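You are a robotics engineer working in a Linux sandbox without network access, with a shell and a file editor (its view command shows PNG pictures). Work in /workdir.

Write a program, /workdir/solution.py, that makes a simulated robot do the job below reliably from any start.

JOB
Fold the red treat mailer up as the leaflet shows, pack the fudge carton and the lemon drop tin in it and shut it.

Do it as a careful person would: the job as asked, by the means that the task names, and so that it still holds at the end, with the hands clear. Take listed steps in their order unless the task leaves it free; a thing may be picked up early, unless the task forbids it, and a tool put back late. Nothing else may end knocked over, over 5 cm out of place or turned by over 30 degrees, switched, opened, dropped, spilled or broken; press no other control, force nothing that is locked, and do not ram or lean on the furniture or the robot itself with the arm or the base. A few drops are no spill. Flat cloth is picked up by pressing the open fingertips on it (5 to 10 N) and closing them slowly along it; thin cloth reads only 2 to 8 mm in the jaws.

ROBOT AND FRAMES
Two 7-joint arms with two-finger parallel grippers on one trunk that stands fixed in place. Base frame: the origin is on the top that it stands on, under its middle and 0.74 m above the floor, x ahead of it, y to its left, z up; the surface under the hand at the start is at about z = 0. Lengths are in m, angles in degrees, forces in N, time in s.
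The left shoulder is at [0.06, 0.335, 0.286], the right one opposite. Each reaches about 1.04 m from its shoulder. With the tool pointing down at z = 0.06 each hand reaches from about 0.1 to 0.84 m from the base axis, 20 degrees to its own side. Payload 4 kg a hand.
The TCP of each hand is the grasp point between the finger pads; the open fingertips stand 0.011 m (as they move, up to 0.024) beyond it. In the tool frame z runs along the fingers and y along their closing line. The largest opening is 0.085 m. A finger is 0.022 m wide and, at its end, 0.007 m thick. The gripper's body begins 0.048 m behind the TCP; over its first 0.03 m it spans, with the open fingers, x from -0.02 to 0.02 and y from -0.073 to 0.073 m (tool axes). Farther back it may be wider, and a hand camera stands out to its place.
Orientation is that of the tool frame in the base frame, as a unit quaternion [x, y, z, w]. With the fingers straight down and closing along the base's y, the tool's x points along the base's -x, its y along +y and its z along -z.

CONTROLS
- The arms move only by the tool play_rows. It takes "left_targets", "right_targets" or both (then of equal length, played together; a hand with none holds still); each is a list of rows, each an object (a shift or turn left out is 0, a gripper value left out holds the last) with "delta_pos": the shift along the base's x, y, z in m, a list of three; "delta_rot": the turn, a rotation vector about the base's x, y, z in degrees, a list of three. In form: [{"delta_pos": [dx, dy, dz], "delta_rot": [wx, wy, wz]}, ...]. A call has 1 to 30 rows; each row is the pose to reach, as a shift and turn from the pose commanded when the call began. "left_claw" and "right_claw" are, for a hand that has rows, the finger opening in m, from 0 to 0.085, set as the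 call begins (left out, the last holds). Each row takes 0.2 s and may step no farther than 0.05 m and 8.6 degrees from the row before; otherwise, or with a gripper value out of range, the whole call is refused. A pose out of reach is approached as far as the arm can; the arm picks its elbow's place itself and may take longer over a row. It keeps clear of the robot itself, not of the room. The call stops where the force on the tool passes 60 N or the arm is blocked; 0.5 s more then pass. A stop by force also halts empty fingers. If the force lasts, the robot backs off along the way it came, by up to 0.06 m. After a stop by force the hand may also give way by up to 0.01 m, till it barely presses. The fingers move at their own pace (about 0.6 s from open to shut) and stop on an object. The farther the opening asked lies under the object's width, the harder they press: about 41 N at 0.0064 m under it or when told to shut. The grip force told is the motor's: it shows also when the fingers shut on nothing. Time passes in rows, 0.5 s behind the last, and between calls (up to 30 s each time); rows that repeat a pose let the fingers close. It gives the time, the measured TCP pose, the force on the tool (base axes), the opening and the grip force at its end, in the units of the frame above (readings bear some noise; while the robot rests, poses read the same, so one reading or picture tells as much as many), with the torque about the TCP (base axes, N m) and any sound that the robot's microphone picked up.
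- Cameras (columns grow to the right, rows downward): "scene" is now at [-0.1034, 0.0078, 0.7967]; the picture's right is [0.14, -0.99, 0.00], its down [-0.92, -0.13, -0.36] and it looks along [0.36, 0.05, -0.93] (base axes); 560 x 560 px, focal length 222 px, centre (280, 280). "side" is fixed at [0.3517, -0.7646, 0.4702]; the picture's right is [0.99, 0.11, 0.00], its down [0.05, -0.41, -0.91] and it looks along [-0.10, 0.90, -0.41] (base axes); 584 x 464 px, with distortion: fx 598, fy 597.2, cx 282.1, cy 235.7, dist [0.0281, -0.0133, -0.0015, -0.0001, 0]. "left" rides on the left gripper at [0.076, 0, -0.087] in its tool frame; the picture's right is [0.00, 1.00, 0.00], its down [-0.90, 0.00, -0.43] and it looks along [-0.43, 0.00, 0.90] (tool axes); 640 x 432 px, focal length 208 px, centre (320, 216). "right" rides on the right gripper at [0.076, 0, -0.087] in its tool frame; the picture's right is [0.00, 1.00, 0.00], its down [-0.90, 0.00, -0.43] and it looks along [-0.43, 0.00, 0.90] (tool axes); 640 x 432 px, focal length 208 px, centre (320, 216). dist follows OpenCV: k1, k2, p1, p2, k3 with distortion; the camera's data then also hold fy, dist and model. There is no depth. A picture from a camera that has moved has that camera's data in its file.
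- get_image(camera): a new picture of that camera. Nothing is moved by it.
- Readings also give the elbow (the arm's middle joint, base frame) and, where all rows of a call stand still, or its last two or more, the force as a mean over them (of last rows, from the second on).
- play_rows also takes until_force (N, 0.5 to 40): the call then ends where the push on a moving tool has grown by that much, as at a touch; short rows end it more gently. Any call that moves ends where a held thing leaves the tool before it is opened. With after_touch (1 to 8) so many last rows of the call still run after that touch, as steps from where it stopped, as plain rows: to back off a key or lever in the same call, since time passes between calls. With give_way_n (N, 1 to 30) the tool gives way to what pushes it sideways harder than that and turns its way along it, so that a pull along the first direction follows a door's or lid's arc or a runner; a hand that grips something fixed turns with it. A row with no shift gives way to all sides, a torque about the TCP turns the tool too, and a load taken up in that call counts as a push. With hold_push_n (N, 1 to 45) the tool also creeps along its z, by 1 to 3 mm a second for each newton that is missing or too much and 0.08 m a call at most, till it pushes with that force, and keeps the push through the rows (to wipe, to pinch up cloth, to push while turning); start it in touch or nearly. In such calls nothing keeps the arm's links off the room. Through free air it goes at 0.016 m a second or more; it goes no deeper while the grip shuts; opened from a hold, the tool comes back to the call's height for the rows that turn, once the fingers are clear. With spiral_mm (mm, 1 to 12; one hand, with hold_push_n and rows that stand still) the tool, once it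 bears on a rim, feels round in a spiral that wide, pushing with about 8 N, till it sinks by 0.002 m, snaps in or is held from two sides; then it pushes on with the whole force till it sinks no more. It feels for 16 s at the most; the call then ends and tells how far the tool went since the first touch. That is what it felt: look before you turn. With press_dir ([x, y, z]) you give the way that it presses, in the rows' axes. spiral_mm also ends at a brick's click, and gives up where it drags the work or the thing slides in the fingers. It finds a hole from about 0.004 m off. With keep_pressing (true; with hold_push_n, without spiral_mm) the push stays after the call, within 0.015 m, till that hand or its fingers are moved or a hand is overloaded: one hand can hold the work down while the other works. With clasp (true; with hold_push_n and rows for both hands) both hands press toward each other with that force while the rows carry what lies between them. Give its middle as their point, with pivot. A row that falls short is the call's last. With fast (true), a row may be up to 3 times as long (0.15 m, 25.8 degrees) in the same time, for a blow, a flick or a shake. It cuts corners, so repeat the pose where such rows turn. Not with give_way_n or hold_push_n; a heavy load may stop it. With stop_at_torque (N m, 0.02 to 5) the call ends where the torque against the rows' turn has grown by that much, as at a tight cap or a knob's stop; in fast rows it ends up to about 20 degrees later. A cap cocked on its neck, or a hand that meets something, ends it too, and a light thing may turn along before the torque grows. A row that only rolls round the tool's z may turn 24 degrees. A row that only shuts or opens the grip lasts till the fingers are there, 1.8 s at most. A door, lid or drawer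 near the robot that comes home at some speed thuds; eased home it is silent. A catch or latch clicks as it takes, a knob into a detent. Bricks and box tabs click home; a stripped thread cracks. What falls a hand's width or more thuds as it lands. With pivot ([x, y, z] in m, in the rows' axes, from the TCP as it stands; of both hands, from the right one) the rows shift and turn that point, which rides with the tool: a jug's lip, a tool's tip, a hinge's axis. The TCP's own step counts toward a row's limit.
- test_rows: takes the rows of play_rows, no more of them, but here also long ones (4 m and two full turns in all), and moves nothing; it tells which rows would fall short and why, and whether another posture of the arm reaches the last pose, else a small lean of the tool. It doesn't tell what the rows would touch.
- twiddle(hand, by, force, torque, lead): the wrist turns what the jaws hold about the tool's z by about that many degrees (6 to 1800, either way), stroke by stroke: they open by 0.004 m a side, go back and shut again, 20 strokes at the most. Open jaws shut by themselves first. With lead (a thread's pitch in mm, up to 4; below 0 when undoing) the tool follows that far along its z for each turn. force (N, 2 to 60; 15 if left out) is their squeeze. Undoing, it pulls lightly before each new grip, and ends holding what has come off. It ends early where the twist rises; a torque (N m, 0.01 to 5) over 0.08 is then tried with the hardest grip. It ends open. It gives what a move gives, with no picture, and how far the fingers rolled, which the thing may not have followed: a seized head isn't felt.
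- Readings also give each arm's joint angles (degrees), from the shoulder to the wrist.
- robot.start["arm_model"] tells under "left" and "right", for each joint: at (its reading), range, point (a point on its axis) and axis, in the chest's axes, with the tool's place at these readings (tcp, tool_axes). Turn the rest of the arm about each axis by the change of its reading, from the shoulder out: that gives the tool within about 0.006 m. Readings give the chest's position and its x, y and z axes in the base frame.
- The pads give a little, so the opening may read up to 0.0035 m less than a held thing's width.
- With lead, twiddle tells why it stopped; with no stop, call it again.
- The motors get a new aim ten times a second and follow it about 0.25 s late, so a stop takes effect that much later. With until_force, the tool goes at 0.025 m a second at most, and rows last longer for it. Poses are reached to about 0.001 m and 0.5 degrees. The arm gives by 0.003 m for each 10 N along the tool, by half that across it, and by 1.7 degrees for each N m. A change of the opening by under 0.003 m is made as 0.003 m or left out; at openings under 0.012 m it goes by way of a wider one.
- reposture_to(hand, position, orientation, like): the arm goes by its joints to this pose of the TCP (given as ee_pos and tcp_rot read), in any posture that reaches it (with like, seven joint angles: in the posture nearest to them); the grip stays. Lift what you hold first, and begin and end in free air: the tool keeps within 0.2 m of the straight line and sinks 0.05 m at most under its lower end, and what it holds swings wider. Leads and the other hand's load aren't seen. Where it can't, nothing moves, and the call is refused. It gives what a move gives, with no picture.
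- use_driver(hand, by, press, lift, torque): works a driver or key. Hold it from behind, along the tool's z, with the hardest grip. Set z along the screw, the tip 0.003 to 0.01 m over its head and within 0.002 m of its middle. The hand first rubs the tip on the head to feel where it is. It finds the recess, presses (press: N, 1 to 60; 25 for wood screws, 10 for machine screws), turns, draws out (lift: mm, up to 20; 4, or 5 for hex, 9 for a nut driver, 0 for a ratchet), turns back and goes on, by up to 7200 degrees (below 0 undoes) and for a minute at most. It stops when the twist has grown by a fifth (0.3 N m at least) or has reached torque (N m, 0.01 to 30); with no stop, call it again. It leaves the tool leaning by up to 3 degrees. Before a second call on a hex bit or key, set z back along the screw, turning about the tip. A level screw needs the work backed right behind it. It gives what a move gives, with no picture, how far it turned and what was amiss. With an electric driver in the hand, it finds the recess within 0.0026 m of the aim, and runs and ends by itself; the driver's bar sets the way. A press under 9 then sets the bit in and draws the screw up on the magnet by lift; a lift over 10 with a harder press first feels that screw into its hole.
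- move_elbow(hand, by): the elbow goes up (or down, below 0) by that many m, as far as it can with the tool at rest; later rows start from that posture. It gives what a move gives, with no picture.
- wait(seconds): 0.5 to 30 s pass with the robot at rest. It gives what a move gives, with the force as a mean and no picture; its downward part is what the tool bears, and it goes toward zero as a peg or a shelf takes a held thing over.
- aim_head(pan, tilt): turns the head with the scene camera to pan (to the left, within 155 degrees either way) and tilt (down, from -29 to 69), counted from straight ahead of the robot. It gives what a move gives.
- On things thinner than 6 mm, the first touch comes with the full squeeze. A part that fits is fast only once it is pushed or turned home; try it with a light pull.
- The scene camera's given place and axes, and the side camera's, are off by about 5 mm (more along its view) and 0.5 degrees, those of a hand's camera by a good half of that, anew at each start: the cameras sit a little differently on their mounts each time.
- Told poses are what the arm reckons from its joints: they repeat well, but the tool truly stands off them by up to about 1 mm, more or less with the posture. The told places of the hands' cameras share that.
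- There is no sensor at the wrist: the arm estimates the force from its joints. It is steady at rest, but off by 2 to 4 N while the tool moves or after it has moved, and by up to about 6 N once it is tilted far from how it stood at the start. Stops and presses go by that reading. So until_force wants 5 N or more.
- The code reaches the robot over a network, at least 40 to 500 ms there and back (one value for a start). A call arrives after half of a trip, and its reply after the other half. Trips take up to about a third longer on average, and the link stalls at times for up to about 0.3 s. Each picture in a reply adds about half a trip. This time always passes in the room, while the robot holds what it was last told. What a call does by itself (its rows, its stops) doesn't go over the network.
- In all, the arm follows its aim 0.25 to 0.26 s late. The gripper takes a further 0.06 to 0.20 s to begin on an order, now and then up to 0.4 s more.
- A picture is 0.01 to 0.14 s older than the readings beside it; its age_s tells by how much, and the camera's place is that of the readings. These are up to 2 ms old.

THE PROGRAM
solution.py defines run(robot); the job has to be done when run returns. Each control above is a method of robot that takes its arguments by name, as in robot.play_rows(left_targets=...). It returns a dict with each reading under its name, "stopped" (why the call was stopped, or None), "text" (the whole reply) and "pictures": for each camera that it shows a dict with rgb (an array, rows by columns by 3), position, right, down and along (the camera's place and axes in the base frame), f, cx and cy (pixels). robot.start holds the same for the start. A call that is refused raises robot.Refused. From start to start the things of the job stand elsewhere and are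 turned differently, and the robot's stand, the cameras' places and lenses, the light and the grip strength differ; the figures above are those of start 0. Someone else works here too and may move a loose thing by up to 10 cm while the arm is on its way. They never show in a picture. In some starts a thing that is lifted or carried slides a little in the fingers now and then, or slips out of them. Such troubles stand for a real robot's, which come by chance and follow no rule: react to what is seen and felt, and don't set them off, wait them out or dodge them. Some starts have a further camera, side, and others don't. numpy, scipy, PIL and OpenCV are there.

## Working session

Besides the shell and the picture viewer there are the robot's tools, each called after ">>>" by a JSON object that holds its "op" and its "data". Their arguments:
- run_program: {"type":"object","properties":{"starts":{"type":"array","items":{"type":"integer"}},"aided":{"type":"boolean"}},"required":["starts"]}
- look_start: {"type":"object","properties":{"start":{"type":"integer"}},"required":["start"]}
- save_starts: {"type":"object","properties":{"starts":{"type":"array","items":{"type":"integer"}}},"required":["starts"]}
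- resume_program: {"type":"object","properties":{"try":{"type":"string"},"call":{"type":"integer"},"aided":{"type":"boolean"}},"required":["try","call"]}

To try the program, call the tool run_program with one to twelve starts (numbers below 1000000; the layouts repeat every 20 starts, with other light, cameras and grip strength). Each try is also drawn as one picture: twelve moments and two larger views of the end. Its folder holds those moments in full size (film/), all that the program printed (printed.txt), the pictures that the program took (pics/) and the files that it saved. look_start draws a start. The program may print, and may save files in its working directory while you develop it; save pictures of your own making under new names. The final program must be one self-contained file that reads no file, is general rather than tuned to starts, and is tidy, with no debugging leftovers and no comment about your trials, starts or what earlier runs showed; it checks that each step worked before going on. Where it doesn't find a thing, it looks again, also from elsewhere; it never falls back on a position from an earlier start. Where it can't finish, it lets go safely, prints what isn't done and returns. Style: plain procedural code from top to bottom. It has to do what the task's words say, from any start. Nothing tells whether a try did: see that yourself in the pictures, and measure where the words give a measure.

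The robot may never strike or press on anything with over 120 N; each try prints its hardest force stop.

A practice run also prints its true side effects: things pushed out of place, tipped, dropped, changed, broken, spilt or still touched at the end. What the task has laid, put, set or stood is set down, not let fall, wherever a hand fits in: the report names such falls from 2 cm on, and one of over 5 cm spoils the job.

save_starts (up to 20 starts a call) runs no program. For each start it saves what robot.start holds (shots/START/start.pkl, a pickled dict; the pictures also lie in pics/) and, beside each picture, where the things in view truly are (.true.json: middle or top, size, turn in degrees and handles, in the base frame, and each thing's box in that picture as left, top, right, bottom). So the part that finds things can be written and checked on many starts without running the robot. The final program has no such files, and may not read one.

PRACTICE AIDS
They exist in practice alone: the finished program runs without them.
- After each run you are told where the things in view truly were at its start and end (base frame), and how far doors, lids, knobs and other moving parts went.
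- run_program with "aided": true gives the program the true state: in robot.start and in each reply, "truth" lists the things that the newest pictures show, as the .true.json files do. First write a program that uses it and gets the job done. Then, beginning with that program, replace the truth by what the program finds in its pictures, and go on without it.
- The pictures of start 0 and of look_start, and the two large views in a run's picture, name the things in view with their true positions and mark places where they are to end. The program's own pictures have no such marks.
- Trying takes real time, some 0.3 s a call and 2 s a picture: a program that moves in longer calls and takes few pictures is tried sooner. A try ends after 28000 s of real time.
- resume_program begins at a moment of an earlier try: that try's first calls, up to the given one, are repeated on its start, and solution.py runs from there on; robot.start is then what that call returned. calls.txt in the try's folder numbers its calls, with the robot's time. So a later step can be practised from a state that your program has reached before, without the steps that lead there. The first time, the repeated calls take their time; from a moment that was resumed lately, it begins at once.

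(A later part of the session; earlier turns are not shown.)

```bash
cd /workdir && cat dev/p0_core.py dev/p1_arm.py
```

```text
import re

import numpy as np
import cv2
from scipy.optimize import least_squares
from scipy.spatial.transform import Rotation

# ---------------------------------------------------------------- moving the hands
# A hand pose is [x, y, z, turn, lean_x, lean_y] in the base frame: the TCP, the compass direction of the
# camera side of the hand, and how far the wrist leans toward +x and +y.

HANDS = ("left", "right")
TURN_FROM = {"left": -225.0, "right": -135.0}   # the wrist's travel spans a full turn from here
FINGERS_DOWN = Rotation.from_euler("x", 180, degrees=True)
CARD = 3.1
SHOULDERS = {"left": np.array([60.0, 335.0, 286.0]), "right": np.array([60.0, -335.0, 286.0])}

state = {}


class GiveUp(Exception):
    """A step could not be brought about."""


def hand_at(side):
    """The hand that belongs to that side: +1 is the robot's left and the box's +x end."""
    return HANDS[side < 0]


def unit(angle):
    return np.array([np.cos(np.radians(angle)), np.sin(np.radians(angle))])


def turned(points, angle):
    c, s = unit(angle)
    return np.asarray(points, float) @ np.array([[c, s], [-s, c]])


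def wrap(angle):
    return (angle + 180.0) % 360.0 - 180.0


def orientation(pose):
    lean = Rotation.from_rotvec([-pose[5], pose[4], 0.0], degrees=True)
    return lean * Rotation.from_euler("z", pose[3], degrees=True) * FINGERS_DOWN


def tip_length(opening):
    """How far the fingertips stand beyond the TCP."""
    return np.sqrt(57.5 ** 2 - (opening / 2 - 5.7) ** 2) - 33.2


def pose_from(position, rot, near):
    """The pose with this position and orientation whose turn lies nearest to 'near'."""
    tail = rot.apply([0, 0, -1.0])
    lean = tail[:2] / max(np.hypot(*tail[:2]), 1e-9) * np.degrees(np.arccos(np.clip(tail[2], -1, 1)))
    side = (Rotation.from_rotvec([lean[1], -lean[0], 0.0], degrees=True) * rot).apply([1.0, 0, 0])
    return np.r_[position, near + wrap(np.degrees(np.arctan2(side[1], side[0])) - near), lean]


def measured(hand):
    reading = state["reading"]
    roll = reading[hand + "_joint angles"][6] * (-1 if hand == "left" else 1)
    return pose_from(1000 * np.array(reading[hand + "_ee_pos"]), Rotation.from_quat(reading[hand + "_tcp_rot"]),
                     state["pose"][hand][3] if hand in state["pose"] else roll)


def force(hand):
    return np.array(state["reading"][hand + "_force"], float)


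def opening(hand):
    return 1000 * state["reading"][hand + "_gripper_width"]


def at(hand, tip, turn, lean=(0, 0), jaws=0.0, nose=(0, 0), frame=None):
    """Pose that puts the fingertips' middle, or the point 'nose' (tool x, y) beside it, at 'tip' of a frame."""
    x, y, yaw = state["box"] if frame is None else frame
    pose = np.zeros(6)
    pose[3] = TURN_FROM[hand] + (turn + yaw - TURN_FROM[hand]) % 360
    pose[4:] = turned(lean, yaw)
    pose[:3] = np.r_[turned(tip[:2], yaw) + (x, y), tip[2]] - orientation(pose).apply([*nose, tip_length(jaws)])
    return pose


def raised(pose, by):
    return pose + np.array([0, 0, by, 0, 0, 0])


def in_rows(start, way, speed, count=None):
    """Even steps along the waypoints: 'speed' mm a second at the most, and within a row's turn."""
    knots = np.array([start, *way])
    steps = np.diff(knots, axis=0)
    spin = np.hypot(steps[:, 4], steps[:, 5]) + np.abs(steps[:, 3])
    length = np.maximum(np.linalg.norm(steps[:, :3], axis=1) / (0.2 * speed), spin / 8.2)
    if count is None:
        cuts = np.maximum(np.ceil(length - 1e-6), 1).astype(int)
        return [a + step * (i + 1) / n for a, step, n in zip(knots, steps, cuts) for i in range(n)]
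    along = np.r_[0, np.cumsum(length + 1e-6)]
    return [np.array([np.interp(t, along, column) for column in knots.T])
            for t in np.linspace(0, along[-1], count + 1)[1:]]


def play(rows, jaws, carrying=False, **options):
    """Play the hands' rows, 30 to a call; False if the robot stopped them."""
    claws = {hand + "_claw": float(width) / 1000 for hand, width in jaws.items() if width is not None}
    while any(rows.values()):
        targets = {}
        for hand, poses in rows.items():
            start = state["pose"][hand]
            back = orientation(start).inv()
            targets[hand + "_targets"] = [
                {"delta_pos": ((pose[:3] - start[:3]) / 1000).tolist(),
                 "delta_rot": (orientation(pose) * back).as_rotvec(degrees=True).tolist()} for pose in poses[:30]]
            state["pose"][hand] = poses[:30][-1]
        state["reading"] = state["robot"].play_rows(**targets, **claws, **options)
        stopped, claws = state["reading"]["stopped"], {}
        state["clicks"] += "click" in state["reading"]["text"]
        if not stopped:
            # A hand that fell short of its row goes on from where it got to.
            state["pose"].update({hand: measured(hand) for hand in rows if np.linalg.norm(
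                (measured(hand) - state["pose"][hand])[:3]) > 5 + np.linalg.norm(force(hand)) / 1.5})
            rows = {hand: poses[30:] for hand, poses in rows.items()}
            continue
        # A stop leaves both hands where they stand, without any push.
        wanted, state["pose"] = state["pose"], {hand: measured(hand) for hand in HANDS}
        if carrying or "left the tool" not in stopped:
            return False
        # The robot takes card that both fingers only touched for a load: go on from where it stopped.
        row = re.search(r"row (\d+)", stopped)
        row = min(int(row.group(1)) if row else 30, len(poses[:30])) - 1
        rest = {hand: rows[hand][row:] if hand in rows else [wanted[hand]] * len(poses[row:]) for hand in HANDS}
        count = max(len(in_rows(state["pose"][hand], rest[hand][:1], 150.0)) for hand in HANDS)
        rows = {hand: in_rows(state["pose"][hand], rest[hand][:1], 150.0, count) + rest[hand][1:] for hand in HANDS}
    return True


def go(hand, way, speed=200.0, jaws=None, pause=0.0, **options):
    """Move one hand along waypoints, then stay there for 'pause' seconds."""
    rows = in_rows(state["pose"][hand], way, speed)
    done = play({hand: rows + rows[-1:] * int(round(pause / 0.2))}, {hand: jaws}, **options)
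    if not done and "until_force" not in options:
        raise GiveUp("the %s hand was stopped: %s" % (hand, state["reading"]["stopped"]))
    return done


def together(rows, jaws=None):
    """Play rows for one or both hands; the hand with fewer waits for the other."""
    count = max(len(poses) for poses in rows.values())
    if not play({hand: poses + poses[-1:] * (count - len(poses)) for hand, poses in rows.items()}, jaws or {}):
        raise GiveUp("a hand was stopped on its way: %s" % state["reading"]["stopped"])


def fly(ways, speed=220.0, jaws=None):
    """Move one or both hands along waypoints that end in free air, and make sure they got there."""
    together({hand: in_rows(state["pose"][hand], way, speed) for hand, way in ways.items()}, jaws)
    for hand, way in ways.items():
        for attempt in range(3):
            off = measured(hand) - way[-1]
            if np.linalg.norm(off[:3]) < 2.0 and np.abs(off[3:]).max() < 1.5:
                break
            if attempt == 2:
                raise GiveUp("the %s hand does not get to its place" % hand)
            state["pose"][hand] = measured(hand)
            go(hand, way[-1:], 100.0)


def set_jaws(hand, width, pause=0.4):
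    go(hand, [state["pose"][hand]], jaws=width, pause=pause)


def over(hand, pose, height):
    """Waypoints up to a height, across, and down to the pose."""
    here = state["pose"][hand]
    up, across = raised(here, max(height - here[2], 0)), raised(pose, max(height - pose[2], 0))
    return [up, across, pose]


def press(hand, pose, newtons=25.0):
    """Lower the fingertips onto the card at this pose until the arm's give bears on it with about that force."""
    before = force(hand)[2]
    depth = 1.5 + 0.3 * newtons
    go(hand, [raised(pose, 3), pose, raised(pose, -depth)], 60.0)
    for attempt in range(3):
        missing = newtons - (force(hand)[2] - before)
        if missing < 0.25 * newtons:
            return True
        depth += min(0.3 * missing, 4.0)
        go(hand, [raised(pose, -depth)], 30.0)
    return False



# ---------------------------------------------------------------- keeping the elbows in

def arm_at(hand, joints):
    """TCP, tool orientation and elbow for these joint angles, from the robot's own arm model."""
    model, start = state["arms"][hand], state["reading"]
    rot, shift, elbow = Rotation.from_matrix(np.array(start["chest axes"]).T), np.array(start["chest position"]), None
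    for index, (angle, zero, point, axis) in enumerate(zip(joints, model["at"], model["point"], model["axis"])):
        place = rot.apply(point) + shift
        if index == 3:
            elbow = place
        rot = rot * Rotation.from_rotvec(np.array(axis) * (angle - zero), degrees=True)
        shift = place - rot.apply(point)
    tool = rot * Rotation.from_matrix(np.array(model["tool_axes"]).T)
    return 1000 * (rot.apply(model["tcp"]) + shift), tool, 1000 * elbow


def set_elbow(hand, out, pose=None):
    """Swing the elbow until it stands 'out' mm from the robot's middle, and the hand through free air to a pose."""
    pose = state["pose"][hand] = state["pose"][hand] if pose is None else pose
    goal = orientation(pose)

    def misses(joints):
        tcp, tool, elbow = arm_at(hand, joints)
        return np.r_[tcp - pose[:3], 300 * (tool * goal.inv()).as_rotvec(),
                     0.1 * (elbow[1] - (out if hand == "left" else -out))]
    low, high = np.array(state["arms"][hand]["range"]).T + [[4.0], [-4.0]]
    low[[1, 5]] = 5.0
    fits = [least_squares(misses, (60, 25, 60, 115, -40, 60, roll), bounds=(low, high), max_nfev=25)
            for roll in (-90, 90)]
    joints = min(fits, key=lambda fit: fit.cost).x
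    state["reading"] = state["robot"].reposture_to(hand=hand, position=(pose[:3] / 1000).tolist(),
                                                   orientation=goal.as_quat().tolist(), like=joints.tolist())
```

```bash
cd /workdir && cat dev/p2_see.py dev/p3_items.py
```

```text
# ---------------------------------------------------------------- the shapes of the things
# The mailer's frame has its origin in the middle of the floor panel, x along the long side and y toward the lid.

def rim(corners):
    """Points all round an outline, 8 mm apart at the most."""
    corners = np.array(corners, float)
    return np.vstack([np.linspace(a, b, int(np.linalg.norm(b - a) / 8) + 1, endpoint=False)
                      for a, b in zip(corners, np.roll(corners, -1, 0))])


def rectangle(x0, x1, y0, y1):
    return rim([(x0, y0), (x1, y0), (x1, y1), (x0, y1)])


EAR = rim([(90, 54), (133, 54), (137, 58), (137, 91), (114, 105.5), (90, 107)])
WING = rim([(82, 112), (92, 113.5), (103, 119), (116, 132), (131, 154), (131, 185), (82, 202)])
TUCK = rim([(-77, 209.1), (77, 209.1), (77, 245), (71, 256), (60, 261), (-60, 261), (-71, 256), (-77, 245)])
INNER = rim([(158, -48.5), (213.8, -45.5), (213.8, 45.5), (158, 48.5)])
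# Each panel: the one it hangs on, its outline in the flat blank, and its crease's distance and direction.
PANELS = {"floor": (None, rectangle(-93.3, 93.3, -51.4, 51.4), 0.0, 0),
          "front": ("floor", rectangle(-90, 90, -109.4, -51.4), 51.4, -90),
          "back": ("floor", rectangle(-90, 90, 51.4, 109.4), 51.4, 90),
          "lid": ("back", rectangle(-82, 82, 109.4, 209.1), 109.4, 90),
          "tuck": ("lid", TUCK, 209.1, 90)}
MARKS = {1: "+", -1: "-"}
PANELS.update({name + mark: (parent.replace("*", mark), outline * (end, 1), crease, 90 - 90 * end)
               for end, mark in MARKS.items() for name, parent, outline, crease in (
                   ("front ear", "front", EAR * (1, -1), 90.0), ("back ear", "back", EAR, 90.0),
                   ("wing", "lid", WING, 82.0), ("outer", "floor", rectangle(93.3, 151.3, -53, 53), 93.3),
                   ("top", "outer*", rectangle(151.3, 158, -49, 49), 151.3), ("inner", "top*", INNER, 158.0))})
CIRCLE = unit(np.arange(0, 360, 10)).T
# Each item's outline and the heights of its faces; the ring is the line printed on the tin's lid.
ITEMS = {"carton": (rectangle(-47.5, 47.5, -21, 21), (0, 18)), "tin": (25.5 * CIRCLE, (0, 17)),
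         "ring": (18.8 * CIRCLE, (17,))}
# Mixes of red, green and blue in which each thing stands out from the table and from the others.
TINTS = {"mailer": (1.0, -1.3, 0.0), "carton": (-0.78, 0.0, 1.0), "tin": (0.0, 1.0, -2.0), "ring": (0.7, 0.7, 0.0)}


def sheets(thing, pose, folds):
    """The thing at this pose as flat outlines in the base frame, each with its normal."""
    spin, shift = Rotation.from_euler("z", pose[2], degrees=True).as_matrix(), np.r_[pose[:2], CARD / 2]
    if thing in ITEMS:
        outline, heights = ITEMS[thing]
        return [(outline @ spin.T[:2] + shift + (0, 0, z - CARD), spin[:, 2]) for z in heights]
    frames = {None: (spin, shift)}
    for name, (parent, outline, crease, way) in PANELS.items():
        spin, shift = frames[parent]
        hinge = np.r_[crease * unit(way), 0.0]
        folded = spin @ cv2.Rodrigues(np.r_[unit(way - 90), 0.0] * np.radians(folds.get(name, 0.0)))[0]
        frames[name] = folded, shift + (spin - folded) @ hinge
    return [(panel[1] @ frames[name][0].T[:2] + frames[name][1], frames[name][0][:, 2])
            for name, panel in PANELS.items()]


# ---------------------------------------------------------------- seeing

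def as_view(camera, picture):
    return {"camera": camera, "rgb": picture["rgb"].astype(np.float32), "place": 1000 * np.array(picture["position"]),
            "axes": np.array([picture["right"], picture["down"], picture["along"]]), "f": picture["f"],
            "centre": np.array([picture["cx"], picture["cy"]]) - 0.5}


def look(*cameras):
    return [as_view(camera, state["robot"].get_image(camera=camera)["pictures"][camera]) for camera in cameras]


def project(view, points):
    """Pixels of base frame points, allowing for how the camera really sits on its mount."""
    mount = state["mounts"][view["camera"]]
    local = (points - view["place"]) @ view["axes"].T
    local = local + mount[:3] + np.cross(np.radians(mount[3:]), local)
    return view["centre"] + view["f"] * local[..., :2] / np.maximum(local[..., 2:], 10.0)


def sample(image, pixels, outside=0.0):
    return cv2.remap(image, pixels.astype(np.float32), None, cv2.INTER_LINEAR, borderValue=outside)


def faces(view, shape):
    """The outlines of a shape's faces that are turned toward the camera."""
    return [points + CARD / 2 * normal * np.sign(normal @ (view["place"] - points[0])) for points, normal in shape]


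def silhouette(size, outlines):
    mask = np.zeros(size, np.uint8)
    for outline in outlines:
        cv2.fillPoly(mask, [np.round(16 * outline).astype(np.int32)], 1, shift=4)
    return mask


def colour_map(thing, view):
    """From 0 to 1, how much each pixel has the thing's colour."""
    return np.clip(view["rgb"] @ np.float32(TINTS[thing]) / (view["rgb"].max(2) + 20) / 0.3, 0, 1)


def search(thing, views, around, reach, turns, folds):
    """The pose within reach (x, y) of 'around' where the thing's silhouette best covers its colour, and how well."""
    step, points = 2.5, np.vstack([points for points, normal in sheets(thing, (0, 0, 0), folds)])
    level, half = points[:, 2].mean(), int(np.linalg.norm(points * (1, 1, 0.5), axis=1).max() / step) + 12
    xs, ys = (middle + step * np.arange(-half - int(far / step), half + int(far / step) + 1)
              for middle, far in zip(around, reach))
    grid = np.dstack([*np.meshgrid(xs, ys), np.full((len(ys), len(xs)), level)])
    seen, best = [sample(colour_map(thing, view), project(view, grid)) for view in views], (around, -1.0)
    for yaw in around[2] + np.array(turns):
        shape, scores = sheets(thing, (*around[:2], yaw), folds), 0.0
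        for view, image in zip(views, seen):
            eye = view["place"]
            flat = [eye[:2] + (face - eye)[:, :2] * (level - eye[2]) / np.minimum(face[:, 2:] - eye[2], -1)
                    for face in faces(view, shape)]
            inside = silhouette((2 * half + 1,) * 2, [(outline - around[:2]) / step + half for outline in flat])
            border = cv2.dilate(inside, np.ones((11, 11))) - inside
            pattern = np.float32(inside / max(inside.sum(), 1) - 2 * border / max(border.sum(), 1))
            scores = scores + np.maximum(cv2.matchTemplate(image, pattern, cv2.TM_CCORR), 0)
        _, score, _, (column, row) = cv2.minMaxLoc(scores)
        if score > best[1]:
            best = np.array([xs[column + half], ys[row + half], yaw]), score
    return best


def edges(thing, view, shape, reach):
    """For the points of a shape's silhouette: which they are, their normals, and where the picture has an edge."""
    outlines = [project(view, points) for points in faces(view, shape)]
    mask = silhouette(view["rgb"].shape[:2], outlines)
    pixels = np.vstack(outlines)
    normals = np.vstack([turned(np.roll(outline, -1, 0) - np.roll(outline, 1, 0), -90)
                         * np.sign(cv2.contourArea(np.float32(outline), True)) for outline in outlines])
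    normals /= np.linalg.norm(normals, axis=1, keepdims=True) + 1e-9
    within, beyond = sample(mask, pixels[:, None] + normals[:, None] * [[-1.5], [2.0]]).T
    offsets = np.arange(-reach - 1, reach + 1.1, 0.5)
    profiles = sample(view["rgb"] @ np.float32(TINTS[thing]), pixels[:, None] + normals[:, None] * offsets[:, None],
                      np.nan)
    chosen = np.flatnonzero((within > beyond) & np.isfinite(profiles).all(1))
    drops = profiles[chosen, :-4] - profiles[chosen, 4:]
    peak = drops.argmax(1)
    weights = np.maximum(drops - 0.7 * drops.max(1, keepdims=True), 1e-6) * (
        np.abs(np.arange(drops.shape[1]) - peak[:, None]) <= 3)
    offset = weights @ offsets[2:-2] / weights.sum(1)
    sharp = (drops.max(1) > 30) & (np.abs(offsets[2:-2][peak]) < reach)
    found = chosen[sharp]
    return found, normals[found], (pixels[found] * normals[found]).sum(1) + offset[sharp], len(chosen)


def fit(thing, views, pose, folds, loose=(), calibrate=False):
    """Refine a pose, the 'loose' folds and, if asked, the cameras' mounts until the edges match the pictures.

    Gives the pose, the folds and, for each view, the share of the silhouette that lies on an edge.
    """
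    cameras = sorted({view["camera"] for view in views}) if calibrate else []
    start = np.r_[pose, [folds.get(name, 0.0) for name in loose], np.zeros(6 * len(cameras))]
    spread = np.r_[30, 30, 15, [10] * len(loose), [1, 1, 1, 0.1, 0.1, 0.1] * len(cameras)]

    def shape_for(values):
        state["mounts"].update(zip(cameras, values[3 + len(loose):].reshape(-1, 6)))
        return sheets(thing, values, {**folds, **dict(zip(loose, values[3:]))})

    def misses(values):
        shape = shape_for(values)
        return [(project(view, np.vstack(faces(view, shape))[found]) * normals).sum(1) - aims
                for view, (found, normals, aims, _) in zip(views, traced)]
    values = start
    for reach in (5, 3, 2.5, 2.5) if thing in ITEMS else (12, 8, 5, 3, 2.5, 2.5):
        shape = shape_for(values)
        traced = [edges(thing, view, shape, reach) for view in views]
        miss = np.concatenate(misses(values))
        slopes = np.array([np.concatenate(misses(values + 0.01 * step)) - miss for step in np.diag(spread)]).T / 0.01
        change = np.zeros(len(values))
        for scale in (reach, reach / 2, reach / 4, reach / 4):
            weighted = slopes.T / (1 + ((miss + slopes @ change) / scale) ** 2) ** 2
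            change = -np.linalg.solve(weighted @ slopes + np.eye(len(values)), weighted @ miss + (values - start) / spread)
        values = values + change * spread
    shares = [np.sum(np.abs(miss) < 1.2) / max(trace[3], 25) for miss, trace in zip(misses(values), traced)]
    return values[:3], {**folds, **dict(zip(loose, values[3:]))}, np.array(shares)


# ---------------------------------------------------------------- finding the things

TABLE_MIDDLE, TABLE_REACH = np.array([340.0, 0.0, 0.0]), (310, 500)
TURNS = {"mailer": range(0, 360, 6), "carton": range(0, 180, 9), "tin": (0,)}
WIDTHS = {"carton": 42.0, "tin": 51.0}


def lookout(hand, turn=0.0):
    """A pose from which the hand's camera overlooks the work."""
    side = 1 if hand == "left" else -1
    return np.array([365.0 - 35.0 * unit(turn)[0], side * 150.0, 250.0, -side * turn, 0.0, 0.0])


def holds_card(hand):
    return 1 < opening(hand) < 12 and state["reading"][hand + "_grasp_force"] > 5


def survey():
    """Find the flat blank, and from several views of it how the cameras really sit on their mounts."""
    state["reading"] = state["robot"].aim_head(pan=0, tilt=68)
    for hand in HANDS:
        set_elbow(hand, 275, lookout(hand, 180))
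    views = look(*HANDS)
    for turn in (0, 150, 0):
        fly({hand: [lookout(hand, turn)] for hand in HANDS}, jaws=dict.fromkeys(HANDS, 85))
        views = look("scene", *HANDS) + views[:2]
        guess, _ = search("mailer", views[:3], TABLE_MIDDLE, TABLE_REACH, TURNS["mailer"], {})
        state["box"], _, shares = fit("mailer", views, guess, {}, calibrate=True)
        note("survey", 100 * shares)
        if np.sort(shares)[1] > 0.65 and turn == 0:
            return views[0]
        views = views[1:]
    raise GiveUp("the flat mailer is not to be seen")


def locate(*loose):
    """Measure the mailer's pose and the folds named; gives how far it lies from where it was thought to be."""
    expected, folds = state["box"], state["folds"]
    for attempt in range(3):
        views = look("scene", *HANDS)
        turns = TURNS["mailer"] if attempt else range(-36, 37, 6)
        found, _ = search("mailer", views[:1], expected, (130, 130), turns, folds)
        pose, bent, shares = max((fit("mailer", views, start, folds, loose) for start in (expected, found)),
                                 key=lambda result: result[2].sum() + result[2][0])
        note_located(pose, bent, loose, shares)
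        if shares.max() > 0.5 or shares.sum() > 0.9:
            pose[2] = expected[2] + wrap(pose[2] - expected[2])
            state.update(box=pose, folds=bent)
            return np.hypot(*(pose - expected)[:2]) + 2 * abs(pose[2] - expected[2])
        fly({hand: [raised(state["pose"][hand], 0 if holds_card(hand) else 70)] for hand in HANDS})
    raise GiveUp("the mailer is not to be seen")


def measure_fold(name, views=None, angles=range(0, 100, 5)):
    """Note and give the angle of a fold at which the mailer's silhouette takes in the most red and the least else."""
    shapes = [sheets("mailer", state["box"], {**state["folds"], name: angle}) for angle in angles]
    scores = np.zeros(len(shapes))
    for view in views or look("scene", *HANDS):
        size = np.linalg.norm(view["place"] - np.r_[state["box"][:2], 0]) / view["f"]
        red = (colour_map("mailer", view) - 0.4) * size ** 2
        scores += [np.sum(red * silhouette(red.shape, [project(view, face) for face in faces(view, shape)]))
                   for shape in shapes]
    state["folds"][name] = angles[scores.argmax()]
    note_fold(name, scores)
    return state["folds"][name]


def find_items(names, hands=HANDS):
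    """From above, note where the items lie; the hands look from elsewhere if one of them is not to be seen."""
    for turn, out in ((0, 1.0), (-70, 1.6), (80, 1.2)):
        fly({hand: over(hand, lookout(hand, turn) * (1, out, 1, 1, 1, 1), 250) for hand in hands})
        views = look("scene", *HANDS)
        found = {name: search(name, views, TABLE_MIDDLE, TABLE_REACH, TURNS[name], {}) for name in names}
        state["items"].update({name: place for name, (place, score) in found.items() if score > 0.45})
        note("items", *(x for n, (p, s) in found.items() for x in (n, 100 * s, item_error(n, p))))
        names = [name for name, (place, score) in found.items() if score <= 0.45]
        if not names:
            return
    raise GiveUp("the %s is not to be seen" % names[0])


def item_near(view, name, around):
    """An item's exact place in a hand's view, or None if it is not there."""
    place, score = search(name, [view], around, (115, 115), TURNS[name], {})
    exact, _, shares = fit("ring" if name == "tin" else name, [view], place, {})
    note("near", name, 100 * score, 100 * shares, item_error(name, place), item_error(name, exact))
    return None if score < 0.3 else exact if shares[0] > 0.35 else place


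def bare_share(view, side):
    """How much of the table beside the work, on that side of the robot, is bare."""
    def hues(points):
        colours = sample(view["rgb"], project(view, np.c_[points, np.zeros(len(points))])[None])[0] + 1
        return colours[:, 1:] / colours[:, :1]
    table = np.median(hues(state["box"][:2] + turned(245 * CIRCLE + (0, 39), state["box"][2])), axis=0)
    lane = hues(np.array([(x, side * y) for x in range(300, 490, 10) for y in range(270, 360, 10)], float))
    return np.mean((np.abs(lane - table).max(1) < 0.15)[lane[:, 0] > 0.45].tolist() + [True])


def choose_side(view):
    """The side of the robot where the items will wait, and how far to shift the work away from anything near."""
    if bare_share(view, -1) < 0.4:
        return 1, np.array([30.0, 60.0, 0.0])
    left = sum(place[1] for place in state["items"].values()) > 100 and bare_share(view, 1) > 0.4
    return 1 if left else -1, np.zeros(3)


# ---------------------------------------------------------------- picking up the items

def item_pose(hand, name, place, turn, pitch, roll=0.0):
    """Jaws astride an item on the table, the hand leaning toward its camera side and across that."""
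    level = 3 + 11 * unit(pitch)[1] + 28 * abs(unit(roll)[1])
    return at(hand, (0, 0, level), turn, turned((pitch, roll), turn), WIDTHS[name], frame=(*place[:2], 0))


def reach_for(hand, name, place):
    """The hand's turn, pitch and roll at an item: it leans away from its shoulder as far as the arm needs."""
    bearing = np.degrees(np.arctan2(*(place[:2] - SHOULDERS[hand][:2])[::-1]))
    turn = bearing + wrap(2 * (place[2] - bearing)) / 2 * (name == "carton")
    for pitch in range(0, 43, 3):
        roll = 0.8 * max(pitch - 30, 0) * unit(bearing - turn)[1]
        pose = item_pose(hand, name, place, turn, pitch, roll)
        if np.linalg.norm(pose[:3] + orientation(pose).apply([0, 0, -310]) - SHOULDERS[hand]) > 272:
            break
    return turn, pitch, roll


def pick(hand, name):
    """Grip an item where the hand's own camera sees it; gives the hand's pitch."""
    for attempt in range(6):
        place = state["items"][name]
        turn, pitch, roll = reach_for(hand, name, place)
        hover = raised(item_pose(hand, name, place, turn, pitch, roll), 50)
        fly({hand: over(hand, hover, 120)}, jaws={hand: 80})
        seen = item_near(*look(hand), name, place)
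        if seen is None:
            find_items([name], [hand])
            continue
        state["items"][name], spin = seen, wrap(2 * (seen[2] - turn)) / 2 * (name == "carton")
        if np.linalg.norm(seen[:2] - place[:2]) > 20 or abs(spin) > 20:
            continue
        pose = item_pose(hand, name, seen, turn + spin, pitch, roll)
        pose[3] = hover[3] + spin
        fly({hand: [raised(pose, 20)]}, 100.0)
        if go(hand, [pose], 25.0, until_force=15):
            set_jaws(hand, 0, 0.6)
            note("picked", opening(hand), pitch, roll, err(hand))
            if 12 < opening(hand) < WIDTHS[name] + 5:
                return pitch
            set_jaws(hand, 80)
    raise GiveUp("the %s does not come into the fingers" % name)


def carry(hand, way, speed=200.0, **options):
    """Take what the hand holds along waypoints; False if it has slipped out."""
    done = play({hand: in_rows(state["pose"][hand], way, speed)}, {}, carrying=True, **options)
    held = "left the tool" not in (state["reading"]["stopped"] or "") and opening(hand) > 12
    if held and not done and not options:
        raise GiveUp("the %s hand was stopped: %s" % (hand, state["reading"]["stopped"]))
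    return held


def set_down(hand, name, way, pose):
    """Carry the held item along a way, lower it to a pose until it touches, and let go; False if it slipped out."""
    held = carry(hand, way + [raised(pose, 12)]) and carry(hand, [raised(pose, -4)], 20.0, until_force=9)
    here = state["pose"][hand]
    state["items"][name] = (here[:3] + orientation(here).apply([0, 0, 14])) * (1, 1, 0) + (0, 0, here[3])
    note("lowered" if held else "SLIPPED", err(hand))
    go(hand, [raised(here, 2)], 20.0, jaws=WIDTHS[name] + 6, pause=0.4)
    return held


def parking_spot(name, lane):
    """A spot in the lane that is clear of the other item and of the blank."""
    other = state["items"]["tin" if name == "carton" else "carton"][:2]
    blank = np.vstack([points[:, :2] for points, normal in sheets("mailer", state["box"], {})])
    places = (440, 465, 335, 310) if name == "carton" else (335, 310, 440, 465, 280, 490)
    spots = [np.array([x, lane + np.sign(lane) * out, 0]) for out in (0, 40) for x in places]
    return max(spots, key=lambda spot: min(np.linalg.norm(spot[:2] - other) - 92,
                                           np.linalg.norm(spot[:2] - blank, axis=1).min() - 55, 0))


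def park_items(side):
    """Set the items aside, out of the way of the folding and near the hand that will pack them."""
    hand, lane = hand_at(side), side * 320.0 + 0.7 * state["shift"][1]
    for attempt in range(10):
        astray = [name for name, (x, y, _) in state["items"].items() if side * (y - lane) < -20 or not 265 < x < 505]
        if not astray:
            return
        name = astray[0]
        if side * state["items"][name][1] < 50:
            fly({hand_at(-side): [np.array([370.0, state["items"][name][1] - 210 * side, 330.0, 0.0, 0.0, 0.0])]})
        pitch, spot = pick(hand, name), parking_spot(name, lane)
        pose = item_pose(hand, name, spot, reach_for(hand, name, spot)[0], pitch)
        set_down(hand, name, over(hand, pose, pose[2] + 28)[:2], pose)
        find_items(WIDTHS)
    raise GiveUp("the items cannot be set aside")
```

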